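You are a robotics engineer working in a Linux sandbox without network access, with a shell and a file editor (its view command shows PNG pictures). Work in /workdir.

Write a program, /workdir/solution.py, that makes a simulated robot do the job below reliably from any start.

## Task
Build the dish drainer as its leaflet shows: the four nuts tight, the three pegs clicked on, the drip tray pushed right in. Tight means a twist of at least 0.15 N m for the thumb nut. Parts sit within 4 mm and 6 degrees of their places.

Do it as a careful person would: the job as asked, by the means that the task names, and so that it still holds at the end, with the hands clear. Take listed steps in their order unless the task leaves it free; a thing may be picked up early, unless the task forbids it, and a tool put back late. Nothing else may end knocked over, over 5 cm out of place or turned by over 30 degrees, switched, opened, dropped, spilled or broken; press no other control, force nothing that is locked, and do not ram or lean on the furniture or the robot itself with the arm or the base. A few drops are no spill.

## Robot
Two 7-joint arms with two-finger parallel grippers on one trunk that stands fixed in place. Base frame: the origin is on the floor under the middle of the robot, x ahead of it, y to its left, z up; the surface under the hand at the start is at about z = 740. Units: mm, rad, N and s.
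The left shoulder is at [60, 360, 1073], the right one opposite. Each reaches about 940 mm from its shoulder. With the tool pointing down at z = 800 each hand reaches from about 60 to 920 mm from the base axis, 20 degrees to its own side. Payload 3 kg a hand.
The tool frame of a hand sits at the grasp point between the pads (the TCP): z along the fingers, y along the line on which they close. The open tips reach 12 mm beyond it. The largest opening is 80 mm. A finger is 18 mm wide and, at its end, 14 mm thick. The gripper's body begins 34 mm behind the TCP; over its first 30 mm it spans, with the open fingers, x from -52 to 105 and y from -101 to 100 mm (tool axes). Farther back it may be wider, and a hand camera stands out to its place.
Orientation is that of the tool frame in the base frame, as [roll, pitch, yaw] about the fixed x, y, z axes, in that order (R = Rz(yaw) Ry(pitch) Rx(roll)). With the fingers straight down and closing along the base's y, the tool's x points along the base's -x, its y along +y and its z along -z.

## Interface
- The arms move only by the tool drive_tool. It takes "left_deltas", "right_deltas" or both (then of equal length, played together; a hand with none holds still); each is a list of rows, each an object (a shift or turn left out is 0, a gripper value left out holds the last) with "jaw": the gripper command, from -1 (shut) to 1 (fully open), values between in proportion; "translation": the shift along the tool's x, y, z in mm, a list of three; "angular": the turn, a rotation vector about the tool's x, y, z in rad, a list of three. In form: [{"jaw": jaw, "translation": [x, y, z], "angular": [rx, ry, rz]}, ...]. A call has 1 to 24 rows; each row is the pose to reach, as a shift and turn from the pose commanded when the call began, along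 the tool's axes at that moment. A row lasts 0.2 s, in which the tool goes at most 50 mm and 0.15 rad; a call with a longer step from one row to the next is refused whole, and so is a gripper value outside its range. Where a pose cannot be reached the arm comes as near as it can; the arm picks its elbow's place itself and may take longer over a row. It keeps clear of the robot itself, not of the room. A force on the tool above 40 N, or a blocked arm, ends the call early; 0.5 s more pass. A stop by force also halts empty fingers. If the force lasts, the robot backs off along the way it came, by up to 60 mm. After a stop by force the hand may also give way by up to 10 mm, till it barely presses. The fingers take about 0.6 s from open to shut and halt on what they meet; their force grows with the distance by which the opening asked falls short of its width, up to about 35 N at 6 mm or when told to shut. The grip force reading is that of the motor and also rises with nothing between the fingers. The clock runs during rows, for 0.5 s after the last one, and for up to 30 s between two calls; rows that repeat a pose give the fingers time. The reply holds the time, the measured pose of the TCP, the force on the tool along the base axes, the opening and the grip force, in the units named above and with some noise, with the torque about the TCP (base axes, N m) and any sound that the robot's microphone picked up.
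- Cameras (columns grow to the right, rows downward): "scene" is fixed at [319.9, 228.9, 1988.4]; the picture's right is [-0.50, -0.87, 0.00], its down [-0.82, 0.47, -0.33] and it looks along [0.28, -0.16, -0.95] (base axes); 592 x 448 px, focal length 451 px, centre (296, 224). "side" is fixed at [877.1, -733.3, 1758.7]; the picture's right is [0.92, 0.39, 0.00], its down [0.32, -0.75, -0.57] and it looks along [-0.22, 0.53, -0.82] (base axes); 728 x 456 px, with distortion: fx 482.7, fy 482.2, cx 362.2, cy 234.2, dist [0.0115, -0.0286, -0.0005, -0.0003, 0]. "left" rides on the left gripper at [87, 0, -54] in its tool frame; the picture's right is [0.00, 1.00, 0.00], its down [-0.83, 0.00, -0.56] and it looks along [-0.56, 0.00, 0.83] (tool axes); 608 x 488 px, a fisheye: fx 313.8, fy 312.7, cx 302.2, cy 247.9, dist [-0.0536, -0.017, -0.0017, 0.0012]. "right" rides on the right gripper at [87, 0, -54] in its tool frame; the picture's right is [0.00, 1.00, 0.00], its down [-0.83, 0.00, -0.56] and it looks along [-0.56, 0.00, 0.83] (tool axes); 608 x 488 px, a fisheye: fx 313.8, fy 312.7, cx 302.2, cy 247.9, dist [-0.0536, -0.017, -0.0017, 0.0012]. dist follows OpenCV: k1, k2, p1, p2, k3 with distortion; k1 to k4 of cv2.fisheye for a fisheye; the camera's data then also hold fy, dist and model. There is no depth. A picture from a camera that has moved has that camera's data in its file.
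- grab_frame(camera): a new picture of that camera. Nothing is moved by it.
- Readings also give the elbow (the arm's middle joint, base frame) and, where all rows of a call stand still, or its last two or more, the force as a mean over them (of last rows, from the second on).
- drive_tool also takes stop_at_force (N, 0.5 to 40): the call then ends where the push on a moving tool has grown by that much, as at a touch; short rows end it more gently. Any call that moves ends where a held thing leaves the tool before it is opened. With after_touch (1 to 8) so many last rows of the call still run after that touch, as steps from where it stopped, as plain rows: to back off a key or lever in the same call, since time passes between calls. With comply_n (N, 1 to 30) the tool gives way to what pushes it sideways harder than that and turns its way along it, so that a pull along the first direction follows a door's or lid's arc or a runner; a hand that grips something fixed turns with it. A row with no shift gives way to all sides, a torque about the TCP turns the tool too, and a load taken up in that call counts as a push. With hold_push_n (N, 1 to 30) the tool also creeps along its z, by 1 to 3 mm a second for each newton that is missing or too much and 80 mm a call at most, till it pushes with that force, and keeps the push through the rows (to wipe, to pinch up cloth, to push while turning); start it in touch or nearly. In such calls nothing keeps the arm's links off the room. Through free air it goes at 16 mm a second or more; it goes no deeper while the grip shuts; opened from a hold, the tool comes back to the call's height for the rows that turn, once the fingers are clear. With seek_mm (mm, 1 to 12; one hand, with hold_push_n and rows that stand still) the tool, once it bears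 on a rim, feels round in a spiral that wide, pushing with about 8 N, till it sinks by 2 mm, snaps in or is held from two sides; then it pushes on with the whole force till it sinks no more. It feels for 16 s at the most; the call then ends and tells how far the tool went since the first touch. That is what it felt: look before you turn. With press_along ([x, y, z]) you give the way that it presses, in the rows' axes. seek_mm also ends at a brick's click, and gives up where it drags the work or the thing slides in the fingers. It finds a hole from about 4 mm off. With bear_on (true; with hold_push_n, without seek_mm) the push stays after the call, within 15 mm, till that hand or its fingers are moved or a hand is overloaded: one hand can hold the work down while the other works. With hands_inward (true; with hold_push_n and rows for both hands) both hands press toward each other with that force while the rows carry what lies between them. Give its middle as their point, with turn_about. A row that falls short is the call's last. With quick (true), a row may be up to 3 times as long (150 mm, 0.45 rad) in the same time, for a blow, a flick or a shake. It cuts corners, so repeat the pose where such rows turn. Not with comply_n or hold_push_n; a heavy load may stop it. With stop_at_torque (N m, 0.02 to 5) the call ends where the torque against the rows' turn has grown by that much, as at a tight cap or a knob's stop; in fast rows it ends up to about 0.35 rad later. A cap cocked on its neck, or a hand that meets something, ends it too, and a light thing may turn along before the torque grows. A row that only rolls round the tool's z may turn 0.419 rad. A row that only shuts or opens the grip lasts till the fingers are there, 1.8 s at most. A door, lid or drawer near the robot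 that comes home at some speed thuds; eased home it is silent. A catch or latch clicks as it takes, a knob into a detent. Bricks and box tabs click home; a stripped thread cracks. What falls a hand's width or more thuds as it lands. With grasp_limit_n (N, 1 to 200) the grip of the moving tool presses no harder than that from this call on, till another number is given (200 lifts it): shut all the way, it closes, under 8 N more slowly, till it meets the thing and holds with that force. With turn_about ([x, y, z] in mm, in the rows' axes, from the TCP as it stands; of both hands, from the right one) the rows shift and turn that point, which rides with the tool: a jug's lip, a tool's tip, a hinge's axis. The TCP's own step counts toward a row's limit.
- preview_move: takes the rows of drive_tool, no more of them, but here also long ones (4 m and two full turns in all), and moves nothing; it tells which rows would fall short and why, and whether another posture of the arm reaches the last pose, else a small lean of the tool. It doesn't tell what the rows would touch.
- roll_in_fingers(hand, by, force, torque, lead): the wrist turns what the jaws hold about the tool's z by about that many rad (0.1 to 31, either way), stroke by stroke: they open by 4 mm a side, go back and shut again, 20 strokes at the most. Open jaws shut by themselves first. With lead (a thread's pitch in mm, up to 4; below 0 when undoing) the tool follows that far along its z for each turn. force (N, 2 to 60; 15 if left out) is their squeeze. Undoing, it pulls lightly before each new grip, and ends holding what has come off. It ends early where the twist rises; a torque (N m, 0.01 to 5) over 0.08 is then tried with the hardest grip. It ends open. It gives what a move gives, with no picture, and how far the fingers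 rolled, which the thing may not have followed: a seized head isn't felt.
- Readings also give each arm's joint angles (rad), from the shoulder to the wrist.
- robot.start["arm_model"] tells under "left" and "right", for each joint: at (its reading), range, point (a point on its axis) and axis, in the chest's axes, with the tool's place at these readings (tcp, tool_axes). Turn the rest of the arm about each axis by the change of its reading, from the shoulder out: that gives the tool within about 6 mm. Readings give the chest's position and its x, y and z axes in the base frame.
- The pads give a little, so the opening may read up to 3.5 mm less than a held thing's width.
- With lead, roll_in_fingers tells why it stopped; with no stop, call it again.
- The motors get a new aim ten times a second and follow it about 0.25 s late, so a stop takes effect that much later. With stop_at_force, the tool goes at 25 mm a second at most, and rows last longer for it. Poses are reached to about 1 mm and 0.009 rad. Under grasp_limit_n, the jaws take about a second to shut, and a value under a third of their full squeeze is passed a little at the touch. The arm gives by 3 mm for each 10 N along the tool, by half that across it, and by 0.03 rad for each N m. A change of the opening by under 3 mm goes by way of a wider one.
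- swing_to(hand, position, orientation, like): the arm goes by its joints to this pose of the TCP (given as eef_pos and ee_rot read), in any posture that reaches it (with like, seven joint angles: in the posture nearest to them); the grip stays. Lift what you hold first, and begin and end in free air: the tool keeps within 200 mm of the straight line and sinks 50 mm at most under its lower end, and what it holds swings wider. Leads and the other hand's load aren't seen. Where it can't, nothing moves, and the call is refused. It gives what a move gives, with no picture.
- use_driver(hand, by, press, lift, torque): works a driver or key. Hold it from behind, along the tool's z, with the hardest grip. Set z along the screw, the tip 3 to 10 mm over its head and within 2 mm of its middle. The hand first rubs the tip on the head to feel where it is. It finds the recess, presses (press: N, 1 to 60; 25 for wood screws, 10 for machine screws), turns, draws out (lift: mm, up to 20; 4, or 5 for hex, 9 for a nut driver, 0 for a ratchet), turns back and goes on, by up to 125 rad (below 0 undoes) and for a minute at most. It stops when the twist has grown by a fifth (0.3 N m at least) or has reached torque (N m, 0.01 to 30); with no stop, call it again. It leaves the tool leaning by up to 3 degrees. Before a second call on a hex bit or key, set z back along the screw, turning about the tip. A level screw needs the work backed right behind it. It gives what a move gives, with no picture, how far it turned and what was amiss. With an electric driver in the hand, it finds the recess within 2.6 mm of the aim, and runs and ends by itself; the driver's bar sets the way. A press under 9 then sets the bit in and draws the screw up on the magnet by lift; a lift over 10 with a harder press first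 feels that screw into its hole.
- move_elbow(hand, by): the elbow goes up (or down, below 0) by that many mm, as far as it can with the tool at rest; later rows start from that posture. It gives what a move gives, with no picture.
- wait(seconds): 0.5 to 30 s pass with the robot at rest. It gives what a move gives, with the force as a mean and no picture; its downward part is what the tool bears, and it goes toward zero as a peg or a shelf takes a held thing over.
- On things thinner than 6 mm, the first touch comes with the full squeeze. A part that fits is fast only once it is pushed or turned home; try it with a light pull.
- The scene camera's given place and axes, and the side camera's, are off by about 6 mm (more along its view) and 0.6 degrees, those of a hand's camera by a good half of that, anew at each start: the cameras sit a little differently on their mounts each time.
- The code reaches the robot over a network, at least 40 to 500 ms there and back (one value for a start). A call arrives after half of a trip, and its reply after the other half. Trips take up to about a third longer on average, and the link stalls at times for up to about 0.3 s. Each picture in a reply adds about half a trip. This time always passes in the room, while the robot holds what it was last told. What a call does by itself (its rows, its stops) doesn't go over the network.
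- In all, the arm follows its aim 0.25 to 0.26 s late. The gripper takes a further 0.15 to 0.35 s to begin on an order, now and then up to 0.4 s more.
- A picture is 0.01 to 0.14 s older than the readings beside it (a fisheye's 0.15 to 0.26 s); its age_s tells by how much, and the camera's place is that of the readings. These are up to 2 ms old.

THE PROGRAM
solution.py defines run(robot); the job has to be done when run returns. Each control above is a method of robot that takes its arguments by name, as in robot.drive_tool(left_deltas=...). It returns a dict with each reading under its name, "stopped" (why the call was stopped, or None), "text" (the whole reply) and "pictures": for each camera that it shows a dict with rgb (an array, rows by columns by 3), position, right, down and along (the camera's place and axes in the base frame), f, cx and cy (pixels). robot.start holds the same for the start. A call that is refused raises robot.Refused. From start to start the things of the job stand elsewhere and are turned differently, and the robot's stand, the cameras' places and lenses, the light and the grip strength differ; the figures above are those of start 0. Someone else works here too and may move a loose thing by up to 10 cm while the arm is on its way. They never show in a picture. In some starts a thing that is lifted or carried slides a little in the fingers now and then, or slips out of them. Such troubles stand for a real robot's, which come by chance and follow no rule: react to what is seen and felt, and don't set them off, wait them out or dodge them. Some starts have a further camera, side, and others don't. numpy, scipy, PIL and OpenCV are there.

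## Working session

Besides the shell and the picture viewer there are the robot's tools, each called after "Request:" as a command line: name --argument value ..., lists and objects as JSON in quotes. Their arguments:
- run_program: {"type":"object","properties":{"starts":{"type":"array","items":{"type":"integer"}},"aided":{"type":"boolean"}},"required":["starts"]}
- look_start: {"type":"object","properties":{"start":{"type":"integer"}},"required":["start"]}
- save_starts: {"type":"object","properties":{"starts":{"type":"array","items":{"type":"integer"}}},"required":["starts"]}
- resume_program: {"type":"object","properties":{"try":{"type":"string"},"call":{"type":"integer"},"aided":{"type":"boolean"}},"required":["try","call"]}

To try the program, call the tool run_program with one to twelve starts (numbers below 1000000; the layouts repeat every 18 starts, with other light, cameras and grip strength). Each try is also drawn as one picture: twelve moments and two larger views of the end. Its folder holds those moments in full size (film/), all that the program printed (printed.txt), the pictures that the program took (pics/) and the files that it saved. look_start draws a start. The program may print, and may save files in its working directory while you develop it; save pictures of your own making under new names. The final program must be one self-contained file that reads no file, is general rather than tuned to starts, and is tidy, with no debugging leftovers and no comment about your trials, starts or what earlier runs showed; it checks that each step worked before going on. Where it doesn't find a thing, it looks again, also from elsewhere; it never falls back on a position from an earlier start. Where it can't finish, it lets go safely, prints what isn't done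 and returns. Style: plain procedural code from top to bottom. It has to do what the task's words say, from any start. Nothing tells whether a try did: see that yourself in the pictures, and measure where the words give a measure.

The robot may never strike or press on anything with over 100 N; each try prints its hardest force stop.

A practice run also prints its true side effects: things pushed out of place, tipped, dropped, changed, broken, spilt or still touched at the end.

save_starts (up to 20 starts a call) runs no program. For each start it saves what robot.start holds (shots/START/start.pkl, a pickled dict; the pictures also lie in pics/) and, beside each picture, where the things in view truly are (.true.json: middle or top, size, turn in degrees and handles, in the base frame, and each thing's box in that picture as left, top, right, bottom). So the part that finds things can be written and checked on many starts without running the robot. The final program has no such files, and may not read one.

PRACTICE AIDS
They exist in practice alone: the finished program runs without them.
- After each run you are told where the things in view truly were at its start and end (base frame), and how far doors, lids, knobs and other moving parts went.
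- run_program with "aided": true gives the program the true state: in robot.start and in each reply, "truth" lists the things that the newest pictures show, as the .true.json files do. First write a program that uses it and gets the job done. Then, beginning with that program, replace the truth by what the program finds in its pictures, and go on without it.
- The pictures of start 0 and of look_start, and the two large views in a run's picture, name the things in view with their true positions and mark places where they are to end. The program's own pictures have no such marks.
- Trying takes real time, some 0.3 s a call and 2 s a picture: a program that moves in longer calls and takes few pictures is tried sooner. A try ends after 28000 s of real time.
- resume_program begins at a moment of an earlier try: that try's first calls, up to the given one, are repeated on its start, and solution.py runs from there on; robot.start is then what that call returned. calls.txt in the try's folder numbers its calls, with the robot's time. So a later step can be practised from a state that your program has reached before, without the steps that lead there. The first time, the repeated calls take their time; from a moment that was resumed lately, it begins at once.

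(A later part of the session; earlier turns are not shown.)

```bash
cd /workdir; ls; ls src runs; wc src/*
```

```text
mk.sh
pics
runs
shots
solution.py
src
src_v0
src_v1
start0
tools
view
runs:
002_start15
003_start15
004_start10
005_start28
006_start12
007_start12
008_start12
009_start12
009_start14
010_start12
011_start12
012_start12
013_start12
014_start12
015_start12
016_start12
017_start12
018_start12
019_start12
020_start0
020_start1
020_start10
020_start11
020_start13
020_start15
020_start16
020_start2
020_start4
020_start5
020_start7
020_start9
021_start12
021_start3
022_start12
022_start3
023_start1
023_start12
023_start3
023_start8
024_start1
024_start12
024_start3
024_start6
025_start1
025_start12
025_start3
025_start6
026_start1
026_start12
026_start3
026_start6
027_start18
027_start20
027_start22
027_start23
027_start25
027_start27
027_start34
027_start46
028_start21
028_start23
028_start24
028_start26
028_start27
028_start29
028_start31
028_start32
028_start33
028_start34
028_start35
028_start46

src:
0_base0.py
a_head.py
b_shapes.py
c_arm.py
c_see.py
d_move.py
e_find.py
f_handle.py
fit.py
g_steps.py
z_dev.py
   56   191  2661 src/0_base0.py
  107   477  3208 src/a_head.py
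   95   759  4740 src/b_shapes.py
  129   930  6994 src/c_arm.py
  216  1457 11103 src/c_see.py
  215  1416 10532 src/d_move.py
  342  2115 16600 src/e_find.py
  228  1676 12254 src/f_handle.py
   77   583  3775 src/fit.py
  381  2116 16836 src/g_steps.py
   85   814  6746 src/z_dev.py
 1931 12534 95449 total
```

```bash
cd /workdir; cat src/a_head.py src/b_shapes.py src/c_arm.py
```

```text
"""Builds the dish drainer in the order of its leaflet: frame, tray, cup, posts, basket, nuts, pegs.

Poses are 4 x 4 matrices in the base frame (mm).  Every part is found by fitting its outline to
the pictures of the hand cameras, and is looked at again before it is gripped, in the fingers, and
in its place.
"""
import cv2
import numpy as np
from scipy.spatial import ConvexHull
from scipy.spatial.distance import cdist
from scipy.spatial.transform import Rotation

SIDE = {'right': -1, 'left': 1}
STRETCHED_ELBOW = 0.7  # rad; with less bend the arm is at the end of its reach
ARM_FOOT = 110.0  # kept free round the axis of an arm's foot
OTHER_ARM = 250.0  # the wrist of a hand that crosses over keeps so far from the other arm's foot
BOARD = 8.0  # the thickness of the boards on which the parts are laid out
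CEILING = 1075.0  # over the table the tool stays below this, clear of anything that hangs there
PARKED = np.array([430.0, 420.0, 1330.0])  # where the idle hand waits: on its own side, over the other one's way
IDLE_ARM = np.array([(-110, 40, -102, 102, -12, 300), (-500, 0, -130, 50, 0, 300)], float)  # boxes about that place
CELL = 3.0  # the table's maps have cells of this size
GRID = np.stack(np.meshgrid(np.arange(180, 1080, CELL), np.arange(-750, 750, CELL), indexing='ij'), -1)

S = {}  # what is known in this run: readings, camera corrections, the poses of the things


class Trouble(Exception):
    """A step that could not be done."""


# ---------------------------------------------------------------- geometry

def unit(v):
    return np.asarray(v, float) / np.linalg.norm(v)


def shift(x=0.0, y=0.0, z=0.0):
    T = np.eye(4)
    T[:3, 3] = x, y, z
    return T


def turn(x=0.0, y=0.0, z=0.0):
    """The turn by this rotation vector, in degrees."""
    T = np.eye(4)
    T[:3, :3] = Rotation.from_rotvec([x, y, z], degrees=True).as_matrix()
    return T


def framed(origin, axes):
    T = shift(*origin)
    T[:3, :3] = np.transpose(axes)
    return T


def inv(T):
    return np.linalg.inv(T)


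def apply(T, points):
    return np.asarray(points, float) @ T[:3, :3].T + T[:3, 3]


def spot(T):
    return T[:3, 3].copy()


def placed(T, point):
    """The orientation of T at another point."""
    T = T.copy()
    T[:3, 3] = point
    return T


def raised(T, height):
    return shift(z=height) @ T


def rotvec(T):
    return Rotation.from_matrix(T[:3, :3]).as_rotvec()


def heading(T):
    return np.degrees(np.arctan2(T[1, 0] - T[0, 1], T[0, 0] + T[1, 1]))


def lean(T):
    return np.degrees(np.arccos(np.clip(T[2, 2], -1, 1)))


def wrap(angle, period=360):
    return (angle + period / 2) % period - period / 2


def apart(A, B):
    """How far two poses are from each other, in mm and degrees."""
    return np.linalg.norm(spot(A) - spot(B)), np.degrees(np.linalg.norm(rotvec(inv(A) @ B)))


def between(A, B, share):
    return placed(A @ turn(*np.degrees(rotvec(inv(A) @ B)) * share), spot(A) + (spot(B) - spot(A)) * share)


def pointing(yaw, pitch=0.0, roll=0.0):
    """A tool orientation: down, its camera behind it as seen along yaw, its tip pitched forward."""
    return turn(z=yaw) @ turn(y=-pitch) @ turn(x=roll) @ np.diag([-1.0, 1.0, -1.0, 1.0])


# ---------------------------------------------------------------- the parts, as lists of convex pieces
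# The drainer's axes: x toward the cup holder, y from the front (tray handle, pegs) to the back.

def rod(a, b, radius, end_radius=None):
    a, b = np.array(a, float), np.array(b, float)
    sides = 8 if radius < 2.8 else 24
    w = unit(b - a)
    u = unit(np.cross(w, [0, 0, 1] if abs(w[2]) < 0.9 else [0, 1, 0]))
    angle = np.arange(sides)[:, None] * 2 * np.pi / sides
    ring = (np.cos(angle) * u + np.sin(angle) * np.cross(w, u)) * 2 / (1 + np.cos(np.pi / sides))
    return np.vstack([a + radius * ring, b + (end_radius or radius) * ring])


def wire(points, radius):
    return [rod(a, b, radius) for a, b in zip(points, points[1:])]


def lathe(*profile):
    """The convex body through these (radius, height) pairs."""
    return np.vstack([rod((0, 0, z0), (0, 0, z1), r0, r1) for (r0, z0), (r1, z1) in zip(profile, profile[1:])])


def block(x0, x1, y0, y1, z0, z1):
    return np.array([[x, y, z] for x in (x0, x1) for y in (y0, y1) for z in (z0, z1)], float)


def rounded(half_x, half_y, z):
    return np.array([[sx * (half_x - 8 + 8 * np.cos(a)), sy * (half_y - 8 + 8 * np.sin(a)), z]
                     for sx in (-1, 1) for sy in (-1, 1) for a in np.linspace(0, np.pi / 2, 5)])


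def wire_basket(rim):
    pieces = []
    for s in (-1, 1):
        pieces += [rod((-130, s * 85, rim), (130, s * 85, rim), 2.5), rod((s * 140, -75, rim), (s * 140, 75, rim), 2.5)]
        pieces += wire([(-140, s * 40, rim), (-118, s * 40, rim - 28), (118, s * 40, rim - 28), (140, s * 40, rim)], 1.2)
    for x in np.linspace(-118, 118, 15):
        pieces += wire([(x, -85, rim), (x, -81.2, rim - 28), (x, -76, rim - 31), (x, 76, rim - 31),
                        (x, 81.2, rim - 28), (x, 85, rim)], 1.2)
    return pieces


def frame_pieces():
    pieces = [rod((x, y, 0), (x, y, LEG_TOP), 12) for x, y in CORNERS] + wire_basket(FRAME_RIM)
    pieces += wire([(140, -47, FRAME_RIM), (206.5, -47, FRAME_RIM), (206.5, 47, FRAME_RIM), (140, 47, FRAME_RIM)], 2.25)
    for s in (-1, 1):
        pieces += wire([(140, s * 25, FRAME_RIM), (140, s * 25, 14.5), (206.5, s * 25, 14.5), (206.5, s * 25, FRAME_RIM)], 1.8)
        pieces.append(block(s * 122.5, s * 127, -75, 75, 4, 15))
    return pieces + [block(-130, 130, 86.4, 90.8, 4, 15)]


def basket_pieces():
    pieces = [rod((x, y, BASKET_RIM - 3), (x, y, BASKET_RIM + 3), 11.6) for x, y in CORNERS] + wire_basket(BASKET_RIM)
    for x, y in PINS:
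        pieces += [block(x - 7.5, x + 7.5, -112.8, -84, 30.1, TAB_TOP), rod((x, y, TAB_TOP), (x, y, PIN_TOP), 3)]
    return pieces


CORNERS = [(-140, 85), (140, 85), (-140, -85), (140, -85)]
PINS = [(-75, -105.3), (0, -105.3), (75, -105.3)]
LEG_TOP, FRAME_RIM, SOCKET_FLOOR = 72.0, 66.2, 30.0
BASKET_RIM, TAB_TOP, PIN_TOP = 32.4, 34.2, 52.0
SHOULDER, STUD_TOP = 150.0, 167.0
TRAY_HANDLE = (0, -116.8, 14)  # a point on its front face

SHAPES = {
    'frame': frame_pieces(),
    'basket': basket_pieces(),
    'tray': [np.vstack([rounded(121, 85, 15.3), rounded(121, 85, 2.4), rounded(119, 83, 0)]),
             np.vstack([block(-25, 25, -116.8, -111.5, 0, 22), block(-24, 24, -115.8, -112.5, 0, 23.5)]), block(-25, 25, -112, -80, 0, 3)],
    'cup': [np.vstack([rounded(28.1, 42, 99.5), rounded(26, 40, 3.5), rounded(20, 34, 0)])],
    'post': [block(-6, 6, -6, 6, 0, SHOULDER), lathe((2.9, SHOULDER), (2.9, STUD_TOP - 1.5), (1.9, STUD_TOP))],
    'peg': [lathe((10.7, 0), (10.7, 20), (6.7, 30.3)), lathe((6.7, 30.3), (6, 57), (3.4, 61.7))],
    'nut': [lathe((12.8, 0), (12.8, 15.2), (10, 18.8))],
    'holder': [lathe((12, 0), (12, 30))],
    'narrow board': [block(-130, 130, -230, 230, 0, BOARD)],
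    'wide board': [block(-175, 175, -230, 230, 0, BOARD)],
}
MIDDLE = {kind: np.array([0, 0, np.vstack(pieces)[:, 2].max() / 2]) for kind, pieces in SHAPES.items()}
NUMBER = {'frame': 1, 'basket': 1, 'tray': 1, 'cup': 1, 'post': 4, 'peg': 3, 'nut': 4}
SYMMETRY = {'frame': 1, 'basket': 1, 'tray': 1, 'cup': 2, 'post': 4, 'peg': 24, 'nut': 24}

# Where the parts belong: nuts and pegs in the basket's axes, the others in the frame's.
SEATS = {
    'tray': [shift()],
    'cup': [shift(173.3, 0, 16.5)],
    'post': [shift(x, y, SOCKET_FLOOR) for x, y in CORNERS],
    'basket': [shift(z=SOCKET_FLOOR + SHOULDER - BASKET_RIM + 2.5)],
    'nut': [shift(x, y, BASKET_RIM + 3.5) for x, y in CORNERS],
    'peg': [shift(x, y, TAB_TOP + 1) for x, y in PINS],
}
# How far above its seat a part first meets what guides it, and how far it may stay there once it is guided.
ENTRY = {'frame': 90, 'tray': 5, 'cup': 52, 'post': 42, 'basket': 17, 'nut': 11, 'peg': 17}
GUIDED = {'cup': 20, 'post': 20, 'basket': 3, 'nut': 8.5, 'peg': 14}

# ---------------------------------------------------------------- what an arm can reach and what it would touch

def forward(hand, q):
    """The tool poses for these rows of joint angles, with a point and the axis of each joint."""
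    arm, start = S['robot'].start['arm_model'][hand], S['robot'].start
    point, axis = np.array(arm['point']), np.array(arm['axis'])
    twist = np.zeros((7, 4, 4))
    twist[:, :3, :3], twist[:, :3, 3] = np.cross(np.eye(3), axis[:, None]), np.cross(point, axis)
    angle = (q - arm['at']).T[:, :, None, None]
    links = np.eye(4) + np.sin(angle) * twist[:, None] + (1 - np.cos(angle)) * (twist @ twist)[:, None]
    T = framed(start['chest position'], start['chest axes'])
    for k in range(7):
        T = links[k] = T @ links[k]
    points = np.einsum('knij,kj->nki', links[..., :3, :3], point) + links[..., :3, 3].transpose(1, 0, 2)
    return T @ framed(arm['tcp'], arm['tool_axes']), points, np.einsum('knij,kj->nki', links[..., :3, :3], axis)


def postures(hand, goals):
    """The joint angles, elbow up, for these tool poses, and how much play (rad) the arm has left in each."""
    goals = np.asarray(goals)
    low, high = np.transpose(S['robot'].start['arm_model'][hand]['range'])
    low[3] = STRETCHED_ELBOW
    q = np.tile([0, 0.2, 0, 2.0, 0, 1.0, 0], (len(goals), 1))
    centre = (low[6] + high[6]) / 2
    for step in range(16):
        T, points, axes = forward(hand, q)
        error = np.hstack([(goals[:, :3, 3] - T[:, :3, 3]) / 300,
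                           Rotation.from_matrix(goals[:, :3, :3] @ T[:, :3, :3].transpose(0, 2, 1)).as_rotvec()])
        if step == 0:
            out = goals[:, :3, 3] - points[:, 0]
            q[:, 0] = np.arctan2(out[:, 1], out[:, 0]) * axes[:, 0, 2]
            q[:, 6] = (error[:, 5] - q[:, 0] * axes[:, 0, 2]) * axes[:, 6, 2]
            continue
        J = np.concatenate([np.cross(axes, T[:, None, :3, 3] - points) / 300, axes], 2)
        relief = (np.maximum(low + 0.5 - q, 0) - np.maximum(q - high + 0.5, 0)) * 0.6 * (6 < step < 13)
        rest = error[..., None] - J.transpose(0, 2, 1) @ relief[..., None]
        change = relief + (J @ np.linalg.solve(J.transpose(0, 2, 1) @ J + 0.001 * np.eye(6), rest))[..., 0]
        q += change / np.maximum(1, np.abs(change).max(1, keepdims=True) / 0.35)
        q[:, 6] = centre + wrap(q[:, 6] - centre, 2 * np.pi)
    swivel = np.abs(np.sin(q[:, 1]) * np.sin(q[:, 2]))
    play = np.minimum(np.minimum(q - low, high - q).min(1), 0.55 - swivel)
    return q, play - 30 * np.linalg.norm(error, axis=1)


def shoulder(hand):
    return forward(hand, np.zeros((1, 7)))[1][0, 0]


def cloud(kind):
    """Points all over a part, in its own axes."""
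    if kind not in S['clouds']:
        points = []
        for piece in SHAPES[kind]:
            faces = piece[ConvexHull(piece).simplices]
            steps = np.linspace(0, 1, int(np.linalg.norm(np.ptp(piece, axis=0)) / 5) + 2)[:, None, None, None]
            points.append((faces + steps * (np.roll(faces, 1, axis=1) - faces)).reshape(-1, 3))
        points = np.vstack(points)
        S['clouds'][kind] = points[np.unique(np.round(points / 5), axis=0, return_index=True)[1]]
    return S['clouds'][kind]


def points_of(things):
    return np.vstack([np.zeros((0, 3))] + [apply(thing['pose'], cloud(thing['kind'])) for thing in things])


def middle(thing):
    return apply(thing['pose'], MIDDLE[thing['kind']])


def on_map(name, points):
    """The values of one of the table's maps under these points."""
    cells = np.clip(np.round((points[..., :2] - GRID[0, 0]) / CELL).astype(int), 0, np.array(GRID.shape[:2]) - 1)
    return S[name][cells[..., 0], cells[..., 1]]


def ground(points, outside=0.01, inside=0.0):
    """The height of the table or a board under these points, rising evenly across a board's edge between these distances from it."""
    return S['table'] + np.interp(on_map('off_boards', points), [-inside, outside], [BOARD, 0])


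def hand_boxes(width):
    """The fingers (the first four) and the body of a hand as (x0, x1, y0, y1, z0, z1) in the tool's axes."""
    y = width / 2
    return np.array([(-9, 9, y, y + 15, -7, 12), (-9, 9, -y - 15, -y, -7, 12),
                     (-11, 11, y + 5, y + 25, -34, -7), (-11, 11, -y - 25, -y - 5, -34, -7),
                     (-21, 21, -102, 102, -50, -34), (-32, 32, -102, 102, -100, -50), (-52, -20, -25, 25, -76, -40),
                     (75, 110, -22, 22, -80, -44), (20, 100, -15, 15, -110, -65), (-50, 50, -50, 50, -265, -100)], float)


def gap_to_boxes(points, boxes):
    outside = np.maximum(np.maximum(boxes[:, None, ::2] - points, points - boxes[:, None, 1::2]), 0)
    return np.sqrt(np.einsum('bpk,bpk->bp', outside, outside).min(initial=1e6))


def trial(hand, poses, width, things, load=None):
    """For each tool pose: the play left to the arm, the least gap that the arm and its load keep to
    these things, the table, the arms' feet and the idle arm, and how far the hand sticks out of the room known to be free."""
    q, play = postures(hand, poses)
    joints = forward(hand, q)[1]
    points, boxes = points_of(things), hand_boxes(width)
    feet = shoulder(hand)[:2] * [[1, 1], [1, -1]]
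    body = np.vstack([block(*box) for box in boxes[4:]])
    tips = np.vstack([block(*box) for box in boxes[:2]])
    gap, out = np.zeros(len(q)), np.zeros(len(q))
    for k in np.flatnonzero(play > -0.2):
        T = poses[k]
        own, corners, ends = apply(inv(T), points), apply(T, body), apply(T, tips)
        forearm = joints[k, 5] + np.outer([0, 0.25, 0.5], joints[k, 3] - joints[k, 5])
        wrist = np.array([joints[k, 5], apply(T, [0, 0, -205])])
        gaps = [gap_to_boxes(own[(np.abs(own - [20, 0, -120]) < [140, 140, 180]).all(1)], boxes),
                cdist(forearm, points).min(initial=1e3) - 70, forearm[:, 2].min() - 70 - S['table'],
                (corners[:, 2] - ground(corners, 40)).min(), 5 * (ends[:, 2] - ground(ends, 5, 6)).min(),
                cdist(corners[:, :2], feet).min() - ARM_FOOT, cdist(wrist[:, :2], feet[1:]).min() - OTHER_ARM,
                gap_to_boxes(wrist * [1, -SIDE[hand], 1] - PARKED, IDLE_ARM) - 115]
        if load:
            bounds = np.stack([cloud(load['kind']).min(0), cloud(load['kind']).max(0)], 1).ravel()
            gaps.append(gap_to_boxes(apply(load['grip'], own), bounds[None]))
            corners = np.vstack([corners, apply(T @ inv(load['grip']), block(*bounds))])
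        gap[k], out[k] = min(gaps), on_map('off_room', corners).max()
    return play, gap, out


def effort(hand, poses, width, things, load=None):
    """For each tool pose, how awkward it is to work there: 0 if easy, infinite if it can't be done."""
    play, gap, out = trial(hand, poses, width, things, load)
    beyond = np.maximum(-SIDE[hand] * np.asarray(poses)[:, 1, 3] - 100, 0)
    cost = 6 * np.maximum(0.35 - play, 0) + 3 * np.maximum(1 - gap / 20, 0) ** 2 + out / 20 + beyond / 150
    return np.where((play > 0.05) & (gap > 2), cost, np.inf)
```

```bash
cd /workdir; cat src/d_move.py
```

```text
# ---------------------------------------------------------------- moving the hands

CAMERA = np.array([86.5, 0.0, -53.7])
GAZE = np.array([-0.562, 0.0, 0.827])


def tool(hand, reading=None):
    reading = reading or S['reading']
    T = shift(*reading[hand + '_eef_pos'])
    T[:3, :3] = Rotation.from_euler('xyz', reading[hand + '_ee_rot']).as_matrix()
    return T


def force(hand):
    return np.array(S['reading'].get(hand + '_mean force') or S['reading'][hand + '_wrist_force'])


def opening(hand):
    return S['reading'][hand + '_gripper_width']


def others(*excepted):
    return [thing for thing in S['things'] if not any(thing is other for other in excepted)]


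def aim(hand):
    """The pose last commanded, unless the arm has ended up elsewhere."""
    far, angle = apart(S['aim'][hand], tool(hand))
    return S['aim'][hand] if far < 1.8 and angle < 0.8 else tool(hand)


def call(name, **arguments):
    """Runs one of the robot's controls and keeps track of what the hands hold.  Tells why it stopped, or None."""
    try:
        S['reading'] = getattr(S['robot'], name)(**arguments)
    except S['robot'].Refused as refusal:
        raise Trouble('a move was refused: %s' % refusal)
    stopped, load = S['reading']['stopped'], S['load']
    if load:
        load['pose'] = tool(S['hand']) @ inv(load['grip'])
        if opening(S['hand']) < load['style']['narrow'] / 3:
            S['load'], load['lost'] = None, True
            raise Trouble('the %s slipped out of the fingers' % load['kind'])
    return stopped


def drive(hand, poses, width=None, **options):
    """One call of drive_tool through these poses.  Tells why it stopped, or None."""
    start = aim(hand)
    rows, last = [], np.zeros(3)
    for T in poses:
        angular = rotvec(inv(start) @ T)
        if angular @ last < 0 and np.linalg.norm(last) > 2:
            angular -= 2 * np.pi * unit(angular)
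        rows.append({'translation': spot(inv(start) @ T).tolist(), 'angular': angular.tolist()})
        last = angular
    if width is not None:
        rows = [dict(row, jaw=float(np.clip(width / 40 - 1, -1, 1))) for row in rows]
    stopped = call('drive_tool', **{hand + '_deltas': rows}, **options)
    S['aim'][hand] = tool(hand) if stopped or 'hold_push_n' in options or 'comply_n' in options else poses[-1]
    return stopped


def follow(hand, poses, width=None, **options):
    """Drives through any number of poses.  Tells why it stopped, or None."""
    for k in range(0, len(poses), 24):
        stopped = drive(hand, poses[k:k + 24], width, **options)
        if stopped:
            return stopped
    return None


def move(hand, *goals, stride=45.0, swing=8.0, width=None, rest=0, **options):
    """Goes in straight lines through the goals.  Tells why it stopped, or None."""
    poses = [T for a, b in zip((aim(hand),) + goals, goals) for T in resampled([a, b], stride, swing, True)]
    return follow(hand, poses + [goals[-1]] * rest, width, **options)


def route(hand, goal):
    """Tool poses that lead round by the joints to the goal, well over everything in between."""
    start, load = aim(hand), S['load']
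    q = np.array([S['reading'][hand + '_joint angles'], postures(hand, [goal])[0][0]])
    count = int(max(apart(start, goal)[0] / 25, np.abs(q[1] - q[0]).max() / 0.12)) + 4
    share = np.linspace(0, 1, count + 1)
    poses = forward(hand, q[0] + np.outer(share, q[1] - q[0]))[0]
    poses = [between(start @ inv(poses[0]) @ T, goal @ inv(poses[-1]) @ T, s) for T, s in zip(poses, share)]
    home = shoulder(hand)[:2]
    radius = np.interp(share, [0, 1], [np.linalg.norm(spot(T)[:2] - home) for T in (start, goal)])
    track = np.array([home + r * unit(spot(T)[:2] - home) for T, r in zip(poses, radius)])
    aside = np.outer(np.sin(np.pi * share) ** 0.7, unit((track[-1] - track[0] + 1e-6)[::-1] * [1, -1]))
    height = np.interp(share, [0, 1], np.minimum([start[2, 3], goal[2, 3]], CEILING))
    scene = max(opening(hand), 40), others(load), load
    _, end_gaps, end_out = trial(hand, [start, goal], *scene)
    hang = max(12, start[2, 3] - points_of([load])[:, 2].min()) if load else 12
    safe = max(S['table'] + 135 + hang, S['floor']) if apart(start, goal)[0] > 60 else 0
    best = (np.inf, None)
    for top in sorted(np.arange(height.min(), CEILING + 1, 25), key=lambda z: (z < safe, abs(z - safe))):
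        for detour in (0, 70, -70, 140, -140):
            path = [placed(T, [*xy, max(z, top)]) for T, xy, z in zip(poses, track + detour * aside, height)]
            path = resampled([start] + path + [goal], 15, 8)
            play, gap, out = trial(hand, path, *scene)
            away = np.array([[np.hypot(*(spot(T) - spot(end))[:2]) + apart(T, end)[1] for end in (start, goal)] for T in path])
            wanted = np.minimum((end_gaps - 2 + np.maximum(away - 10, 0) / 3).min(1), 23)
            strain = 300 * max(0.03 - play[2:-2].min(initial=1), 0)
            fault = max((wanted - gap).max(), 0) + strain + max(out.max() - end_out.max() - 5, 0) / 5
            if fault == 0:
                return path
            if (gap > np.minimum(wanted - 3, 5)).all() and strain < 20 and out.max() < end_out.max() + 25:
                best = min(best, (fault, path), key=lambda item: item[0])
    if best[1] is None:
        raise Trouble('there is no free way for the %s hand' % hand)
    return best[1]


def resampled(path, stride, swing, gentle=False):
    """A path as even steps of at most this shift and turn; if gentle, with shorter ones at its ends."""
    length = np.cumsum([0] + [max(np.divide(apart(a, b), (stride, swing))) + 1e-6 for a, b in zip(path, path[1:])])
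    count = int(length[-1]) + 1
    speed = np.array([0.25, 0.6] + [1.0] * (count - 1) + [0.6, 0.25]) if gentle and count > 1 else np.ones(count)
    where = np.interp(np.cumsum(speed) / speed.sum() * length[-1], length, np.arange(len(path)))
    index = np.minimum(where.astype(int), len(path) - 2)
    return [between(path[k], path[k + 1], at - k) for k, at in zip(index, where)]


def travel(hand, goal, width=None):
    """Brings the hand, with what it holds, through free air to the goal; the other one makes room first."""
    if S['hand'] != hand:
        park()
        S['hand'] = hand
    pace = (25, 4.5) if S['load'] and S['load']['kind'] in ('frame', 'basket', 'tray') else (45, 8)
    poses = resampled([aim(hand)] + route(hand, goal), *pace, True) + [goal]
    for leg in np.array_split(poses, (len(poses) + 15) // 16):
        drive(hand, leg, width)
        raise_elbow(hand)
        far, angle = apart(tool(hand), leg[-1])
        if far > 8 or angle > 4:
            raise Trouble('the %s hand did not get to its place' % hand)


def raise_elbow(hand):
    """Brings back an elbow that has swung out sideways, or an upper arm that has wound itself round."""
    q, now = postures(hand, [tool(hand)])[0], np.array(S['reading'][hand + '_joint angles'])
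    if abs(q[0, 0] - now[0]) > 1.5:
        _, gap, out = trial(hand, forward(hand, np.linspace(now, q[0], 12))[0], 80, others(S['load']), S['load'])
        if gap.min() > 25 and out.max() < 10:
            call('swing_to', hand=hand, position=S['reading'][hand + '_eef_pos'], orientation=S['reading'][hand + '_ee_rot'],
                 like=q[0].tolist())
    miss = forward(hand, q)[1][0, 3] - S['reading'][hand + '_elbow']
    if np.linalg.norm(miss) > 50:
        call('move_elbow', hand=hand, by=float(max(miss[2], 0) + 10))


def park():
    travel(S['hand'], placed(pointing(0), PARKED * [1, SIDE[S['hand']], 1]))


def settle(hand, goal, point=(0, 0, 0), within=0.6, tries=4):
    """Corrects the arm until this point of the tool is where the goal puts it."""
    for attempt in range(tries):
        now = tool(hand)
        miss = apply(goal, point) - apply(now, point)
        if apart(now, goal)[1] > 0.8 and attempt < 2:
            target = goal @ inv(now) @ aim(hand)
        elif np.linalg.norm(miss * [1, 1, 0.5]) > within:
            target = shift(*miss * (0.7 if np.linalg.norm(miss) < 1.5 else 1)) @ aim(hand)
        else:
            return
        move(hand, target, stride=10, swing=3, rest=2)


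def grip(hand, width, **options):
    drive(hand, [aim(hand)] * 3, width, **options)
    return opening(hand)


def looking(target, distance, yaw, pitch=0.0):
    """The tool pose from which its camera has the target in the middle of the picture."""
    T = pointing(yaw, pitch)
    return placed(T, np.asarray(target, float) - apply(T, CAMERA + distance * GAZE))


def in_sight(camera, target, things):
    """Whether none of these things is near the line from the camera to the target."""
    points = points_of(things) - target
    along = np.clip(points @ unit(camera - target), 25, np.linalg.norm(camera - target))
    return np.linalg.norm(points - np.outer(along, unit(camera - target)), axis=1).min(initial=99) > 14


def hand_for(point):
    return S['hand'] if S['load'] or abs(point[1]) < 150 else 'left' if point[1] > 0 else 'right'


def views(target, distance, subject=None, pitches=(0, 0), hand=None, earlier=()):
    """Pictures of a point (after the earlier ones), each from a free place on another side of it."""
    hand, load, pics = hand or hand_for(target), S['load'], list(earlier)
    options = np.array([(distance * far, yaw, tilt) for far in (1, 1.35, 1.8) for yaw in range(0, 360, 20)
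                        for tilt in (-25, -12, 0, 12, 25, 38)])
    poses = np.array([looking(target, *option) for option in options])
    q, play = postures(hand, poses)
    usable = np.flatnonzero((play > 0.1) & (poses[:, 2, 3] > S['floor']) & (poses[:, 2, 3] < CEILING))
    base = 4 * np.maximum(0.3 - play, 0) + 4 * np.maximum(-0.3 - q[:, 1], 0) + 1.5 * options[:, 0] / distance
    _, gap, out = trial(hand, poses[usable], 80, others(load), load)
    base[usable] += out / 20 + [2.5 * (not in_sight(apply(T, CAMERA), target, others(load, subject))) for T in poses[usable]]
    usable = usable[(gap > 20) & (out < 12)]
    if not len(usable):
        raise Trouble('the %s hand finds no place to look from' % hand)
    for pitch in pitches:
        cost = base + 0.2 * np.abs(q - S['reading'][hand + '_joint angles']).sum(1) + np.abs(options[:, 2] - pitch) / 25
        for pic in pics:
            cost += 3 * np.maximum(poses[:, :2, 1] @ pic['tool'][:2, 1], 0) ** 2
            cost += 50 * np.maximum(poses[:, :3, :3] @ GAZE @ pic['axes'][2] - 0.8, 0)
        travel(hand, poses[usable[cost[usable].argmin()]], None if load else 80)
        pics.append(picture(hand))
    return pics
```

```bash
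cd /workdir; cat src/f_handle.py
```

```text
# ---------------------------------------------------------------- taking parts and setting them down

# How firmly a part is taken to keep its place in the fingers, along and about the tool's axes; and, if it
# slides down or swings under its weight, along and about those of the base.
HELD_FAST, HELD_LOOSELY = np.array([40, 10, 40, 10, 40, 10]), np.array([15, 15, 0.3, 2, 2, 10])
STANDOFF = 50.0  # a hand comes to a part, and leaves it, along this much of its own axis


def style(grip, wide, narrow, cost=0.0, roll=0):
    """A way to hold a part: the tool's pose in its axes, the opening before and after, and how much it
    is disliked.  With a roll the hand comes askew, and the part swings into line as the fingers shut."""
    return {'grip': grip, 'reach': grip @ turn(x=roll), 'wide': wide, 'narrow': narrow, 'cost': cost + abs(roll) / 12}


def across(point, back, pitches, wide, narrow, cost=0.0, yaws=(0,), rolls=(0,)):
    """Grips at a point of an upright part, pitched either way, with the tool so far back from there."""
    return [style(shift(*point) @ pointing(yaw, pitch) @ shift(z=-back), wide, narrow, cost + abs(pitch) / 40, roll)
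            for pitch in np.union1d(pitches, np.negative(pitches)) for yaw in yaws for roll in rolls]


STYLES = {
    'frame': [style(shift(8.4, 85 * s, FRAME_RIM) @ turn(x=-12 * s) @ shift(z=-14) @ pointing(yaw), 28, 3.5)
              for s in (-1, 1) for yaw in (0, 180)],
    'basket': [style(shift(x, 85 * s, BASKET_RIM) @ turn(x=-7.7 * s) @ shift(z=-10) @ pointing(yaw), 24, 3, cost)
               for x, s, cost in ((25.3, -1, 0), (8.4, 1, 2)) for yaw in (0, 180)],
    'tray': [style(shift(119.5 * s, y, 16.5 + abs(pitch) / 12) @ pointing(90, pitch), 20, 3, abs(y + 30) / 100 + abs(pitch) / 30)
             for s in (-1, 1) for y in (-50, -30, -10) for pitch in (-18, 0, 18)]
            + [style(shift(x, -83.5, 17) @ pointing(yaw), 18, 3, 0.4 + abs(x) / 100) for x in (-55, 0, 55) for yaw in (0, 180)],
    'cup': [way for y, z in ((0, 88), (-20, 88), (20, 88), (-28, 92), (28, 92))
            for way in across((0, y, z), 0, (0, 12, 19, 26, 38), 76, 56, abs(y) / 50 + (z - 88) / 8, (90,))]
           + [way for x in (0, -11, 11) for way in across((x, 41, 93), 0, (0, 25), 22, 2, 2, (0, 180), (0, -14, 14))],
    'post': across((0, 0, 140), 0, (0, 15, 28, 40), 36, 12) + across((0, 0, 130), 8, (55, 70, 90), 30, 12, 1),
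    'peg': across((0, 0, 44), 0, (0, 15, 30), 34, 12) + across((0, 0, 14), 6, (65, 75, 90), 38, 21, 1),
    'nut': across((0, 0, 8.5), 6, (0,), 42, 25) + across((0, 0, 11), 8, (0, 12, 22, 32, 42, 52, 65), 40, 25, 1.5)
           + across((0, 0, 8.5), 6, (75, 90), 40, 25, 1.5),
}
# The tray is pushed by its handle with the leading edges of both fingertips.
TRAY_PUSH = [style(shift(*TRAY_HANDLE) @ pointing(yaw, pitch) @ shift(9 * np.sign(pitch), 0, -12), 16, 16)
             for yaw, pitch in ((90, 17), (90, 24), (90, 32), (270, -9), (270, -18), (270, -28))]


def spins(kind):
    """The turns about its own axis that leave a part looking the same."""
    return np.array([turn(z=360 * k / SYMMETRY[kind]) for k in range(SYMMETRY[kind])])


def plan(thing, paths, styles=None, lifted=True, things=None):
    """The easiest way to grip a part and lead it along one of these paths of poses, or None."""
    kind, things, best = thing['kind'], things or others(thing), {'cost': np.inf}
    routes = np.array([np.array(path) @ spin for path in paths for spin in spins(kind)])
    for way in sorted(styles or STYLES[kind], key=lambda way: way['cost']):
        for hand in SIDE:
            cost = way['cost'] + 0.2 * (hand != S['hand']) + 2 * max(S['tried'].count((hand, id(way))) - 1, 0)
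            if cost >= best['cost']:
                continue
            poses = thing['pose'] @ spins(kind) @ way['reach']
            taking = np.max([effort(hand, T, way['wide'], things)
                             for T in (poses, poses @ shift(z=-STANDOFF), raised(poses, lifted * lift(kind)))], 0)
            if cost + taking.min() >= best['cost']:
                continue
            poses = routes @ way['grip']
            leading = effort(hand, poses.reshape(-1, 4, 4), way['wide'], things).reshape(len(routes), -1).max(1)
            inward = spot(S['frame']['pose']) - poses[:, 0, :3, 3]
            leading += 0.25 * (1 + np.sum(poses[:, 0, :3, 0] * inward, 1) / np.linalg.norm(inward, axis=1))
            cost += taking.min() + leading.min()
            if cost < best['cost']:
                path, spin = divmod(leading.argmin(), SYMMETRY[kind])
                best = {'cost': cost, 'hand': hand, 'style': way, 'from': thing['pose'] @ spins(kind)[taking.argmin()],
                        'path': path, 'spin': spins(kind)[spin]}
    return best if 'hand' in best else None


def lift(kind):
    """How far a part is raised before it is carried anywhere."""
    return max(45, ENTRY[kind] + 25)


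def close_on(thing, way):
    """Brings the hand round a part, if that is still where it was seen, and shuts it."""
    hand, kind, wide = way['hand'], thing['kind'], way['style']['wide']
    target = way['from'] @ way['style']['reach']
    S['tried'].append((hand, id(way['style'])))
    travel(hand, target @ shift(z=-STANDOFF), wide)
    pics = unhidden([picture(hand)], thing)
    T = fit(pics, kind, thing['pose'], (0, 1), (9, 5, 3, 2), stiffness=2)
    if 'seat' not in thing and (agreement(pics, kind, T, 3.5) < 0.45 or apart(T, thing['pose'])[0] > 5):
        raise Trouble('the %s is no longer where it was seen' % kind)
    if move(hand, target, stride=12, rest=1, stop_at_force=8) and apart(tool(hand), target)[0] > 6:
        raise Trouble('the fingers met something on their way to the %s' % kind)
    if not S['reading']['stopped']:
        settle(hand, target, within=0.5)
    narrow = way['style']['narrow']
    if not max(narrow / 3, narrow - 3) < grip(hand, 0, grasp_limit_n=200) < narrow + 4:
        grip(hand, wide)
        thing.pop('seat', None)
        raise Trouble('the fingers did not get the %s' % kind)
    miss = inv(target) @ tool(hand)
    thing.update(pose=way['from'], home=way['from'], style=way['style'],
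                 grip=way['style']['grip'] @ shift(*spot(miss) * [1, 0, 1]) @ turn(y=np.degrees(rotvec(miss)[1])))


def take(thing, paths):
    """Picks a part up in such a way that it can go along one of the paths.  Gives that way, or None."""
    locate(thing)
    way = plan(thing, paths)
    if way:
        close_on(thing, way)
        S['load'] = thing
        if move(way['hand'], raised(aim(way['hand']), lift(thing['kind'])), stride=12, rest=1, stop_at_force=20):
            raise Trouble('the %s is caught on something' % thing['kind'])
        regard()
    return way


def regard(margin=0.15):
    """Notes how the load really sits in the fingers.  That it has slid or swung is believed if this
    fits the picture better by the margin.  Gives the picture."""
    hand, load = S['hand'], S['load']
    kind, pics = load['kind'], [picture(hand)]
    at = pics[0]['tool']
    T = fit(pics, kind, at @ inv(load['grip']), ANY_WAY, (3, 2, 2), stiffness=HELD_FAST, about=at)
    share = agreement(pics, kind, T) + margin * (0.3 if kind == 'post' else 1)
    slides = [raised(T, -drop) for drop in (0, 4, 9, -5)]
    swings = [at @ turn(*size * way) @ inv(load['grip']) for size in range(5, 35, 5) for way in np.vstack([np.eye(3)[:2], -np.eye(3)[:2]])]
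    for k, guess in enumerate(slides + swings):
        if k >= len(slides) and (share > 0.8 or kind in ('nut', 'peg')):
            break
        guess = fit(pics, kind, guess, ANY_WAY, (10, 6, 4, 3, 2, 2), stiffness=HELD_LOOSELY, about=shift(*spot(at)))
        if agreement(pics, kind, guess) > max(share, SURE):
            T, share = guess, agreement(pics, kind, guess)
    load.update(pose=T, grip=inv(T) @ at)
    return pics


def height_over(goal):
    return S['load']['pose'][2, 3] - goal[2, 3]


def lower(goal, entry, limit=4):
    """Lets the load down toward its goal until it bears, well aimed from this height on."""
    hand, G = S['hand'], S['load']['grip']
    above = raised(goal, entry + 4) @ G
    if not move(hand, above, stride=8, rest=1, stop_at_force=limit + 1):
        settle(hand, above, spot(inv(G)), within=0.35)
        move(hand, raised(aim(hand), -entry - 8), stride=3, rest=2, stop_at_force=limit)


def sink(goal):
    """Lowers the load into what guides it, feeling round for the opening if need be.  Tells whether it is in."""
    hand, kind = S['hand'], S['load']['kind']
    lower(goal, ENTRY[kind])
    if kind != 'basket' and max(GUIDED[kind], ENTRY[kind] - 8) < height_over(goal) < ENTRY[kind] + 8:
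        drive(hand, [aim(hand)] * 2, hold_push_n=5, seek_mm=4, press_along=(-tool(hand)[2, :3]).tolist())
    if height_over(goal) > GUIDED[kind] or kind == 'basket':
        regard(margin=0)
    return height_over(goal) < GUIDED[kind] and (kind != 'basket' or lean(S['load']['pose']) < 1.5)


def release():
    """Opens the hand and draws it back."""
    hand, load = S['hand'], S['load']
    S['load'] = None
    grip(hand, load['style']['wide'])
    move(hand, aim(hand) @ shift(z=-STANDOFF), stride=15)


def put_down(goal):
    """Sets the load down where nothing has to fit, or a post into a holder."""
    hand, load = S['hand'], S['load']
    G = load['style']['grip'] if load['kind'] == 'frame' else load['grip']  # the frame hangs askew until its legs bear it
    travel(hand, raised(goal, lift(load['kind'])) @ G)
    if load['kind'] == 'frame':
        move(hand, raised(goal, -3) @ G, stride=6, rest=2, stop_at_force=15)
    elif load['kind'] == 'post':
        sink(goal)
    else:
        lower(goal, 3)
    release()
    load['pose'] = goal


def free_places(thing):
    """Poses on bare, flat ground in which a small part is out of the way and easy to reach."""
    size = np.linalg.norm((points_of([thing]) - middle(thing))[:, :2], axis=1).max()
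    flat = (S['off_boards'] < -size - 5) | (S['off_boards'] > size + 15) & (S['off_table'] < -size)
    site = distance_from(area(*[apply(S['site'], block(*box)) for box in SITE]))
    room = np.minimum(distance_from(footprints(others(thing))), site - 40) - size
    score = np.where(flat & (room > 25), np.minimum(room, 60) - np.linalg.norm(GRID - [540, -300], axis=2) / 10, -np.inf)
    rest = placed(thing['pose'] if lean(thing['pose']) > 60 else turn(z=heading(thing['pose'])), [0, 0, 0])
    rest = shift(*-apply(rest, MIDDLE[thing['kind']])[:2], -apply(rest, cloud(thing['kind']))[:, 2].min()) @ rest
    places = []
    while score.max() > -np.inf and len(places) < 5:
        cell = np.unravel_index(score.argmax(), score.shape)
        places += [shift(*GRID[cell], ground(GRID[cell])) @ turn(z=yaw) @ rest
                   for yaw in (range(0, 360, 45) if lean(rest) > 60 or thing['kind'] == 'cup' else [0])]
        score[np.linalg.norm(GRID - GRID[cell], axis=2) < 50] = -np.inf
    return places


def set_aside(thing):
    """Moves a nut, a peg or the cup to a free place."""
    places = free_places(thing)
    way = places and take(thing, [[place, raised(place, lift(thing['kind']))] for place in places])
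    if not way:
        raise Trouble('the %s cannot be moved to a free place' % thing['kind'])
    put_down(places[way['path']] @ way['spin'])


def hover(base, seat, height):
    """Holds the load this high over its seat on the base, with a fresh look at both.  Gives the seat's pose."""
    hand, load, checked = S['hand'], S['load'], False
    for _ in range(5):
        target = raised(base['pose'] @ seat, height) @ load['grip']
        if apart(tool(hand), target)[0] > 20:
            travel(hand, target)
        else:
            move(hand, target, stride=8, swing=3, rest=2)
        pics = regard()
        if load['kind'] != 'nut' and agreement(pics, load['kind'], load['pose'], 2.5) < 0.35:
            raise Trouble('the %s is not seen well enough in the fingers' % load['kind'])
        if not follow_drainer(pics) and not checked:
            checked = locate_drainer()
        far, angle = apart(raised(base['pose'] @ seat, height), load['pose'])
        if far < 3 and angle < 1.5:
            return base['pose'] @ seat
    raise Trouble('the %s cannot be lined up with its place' % load['kind'])
```

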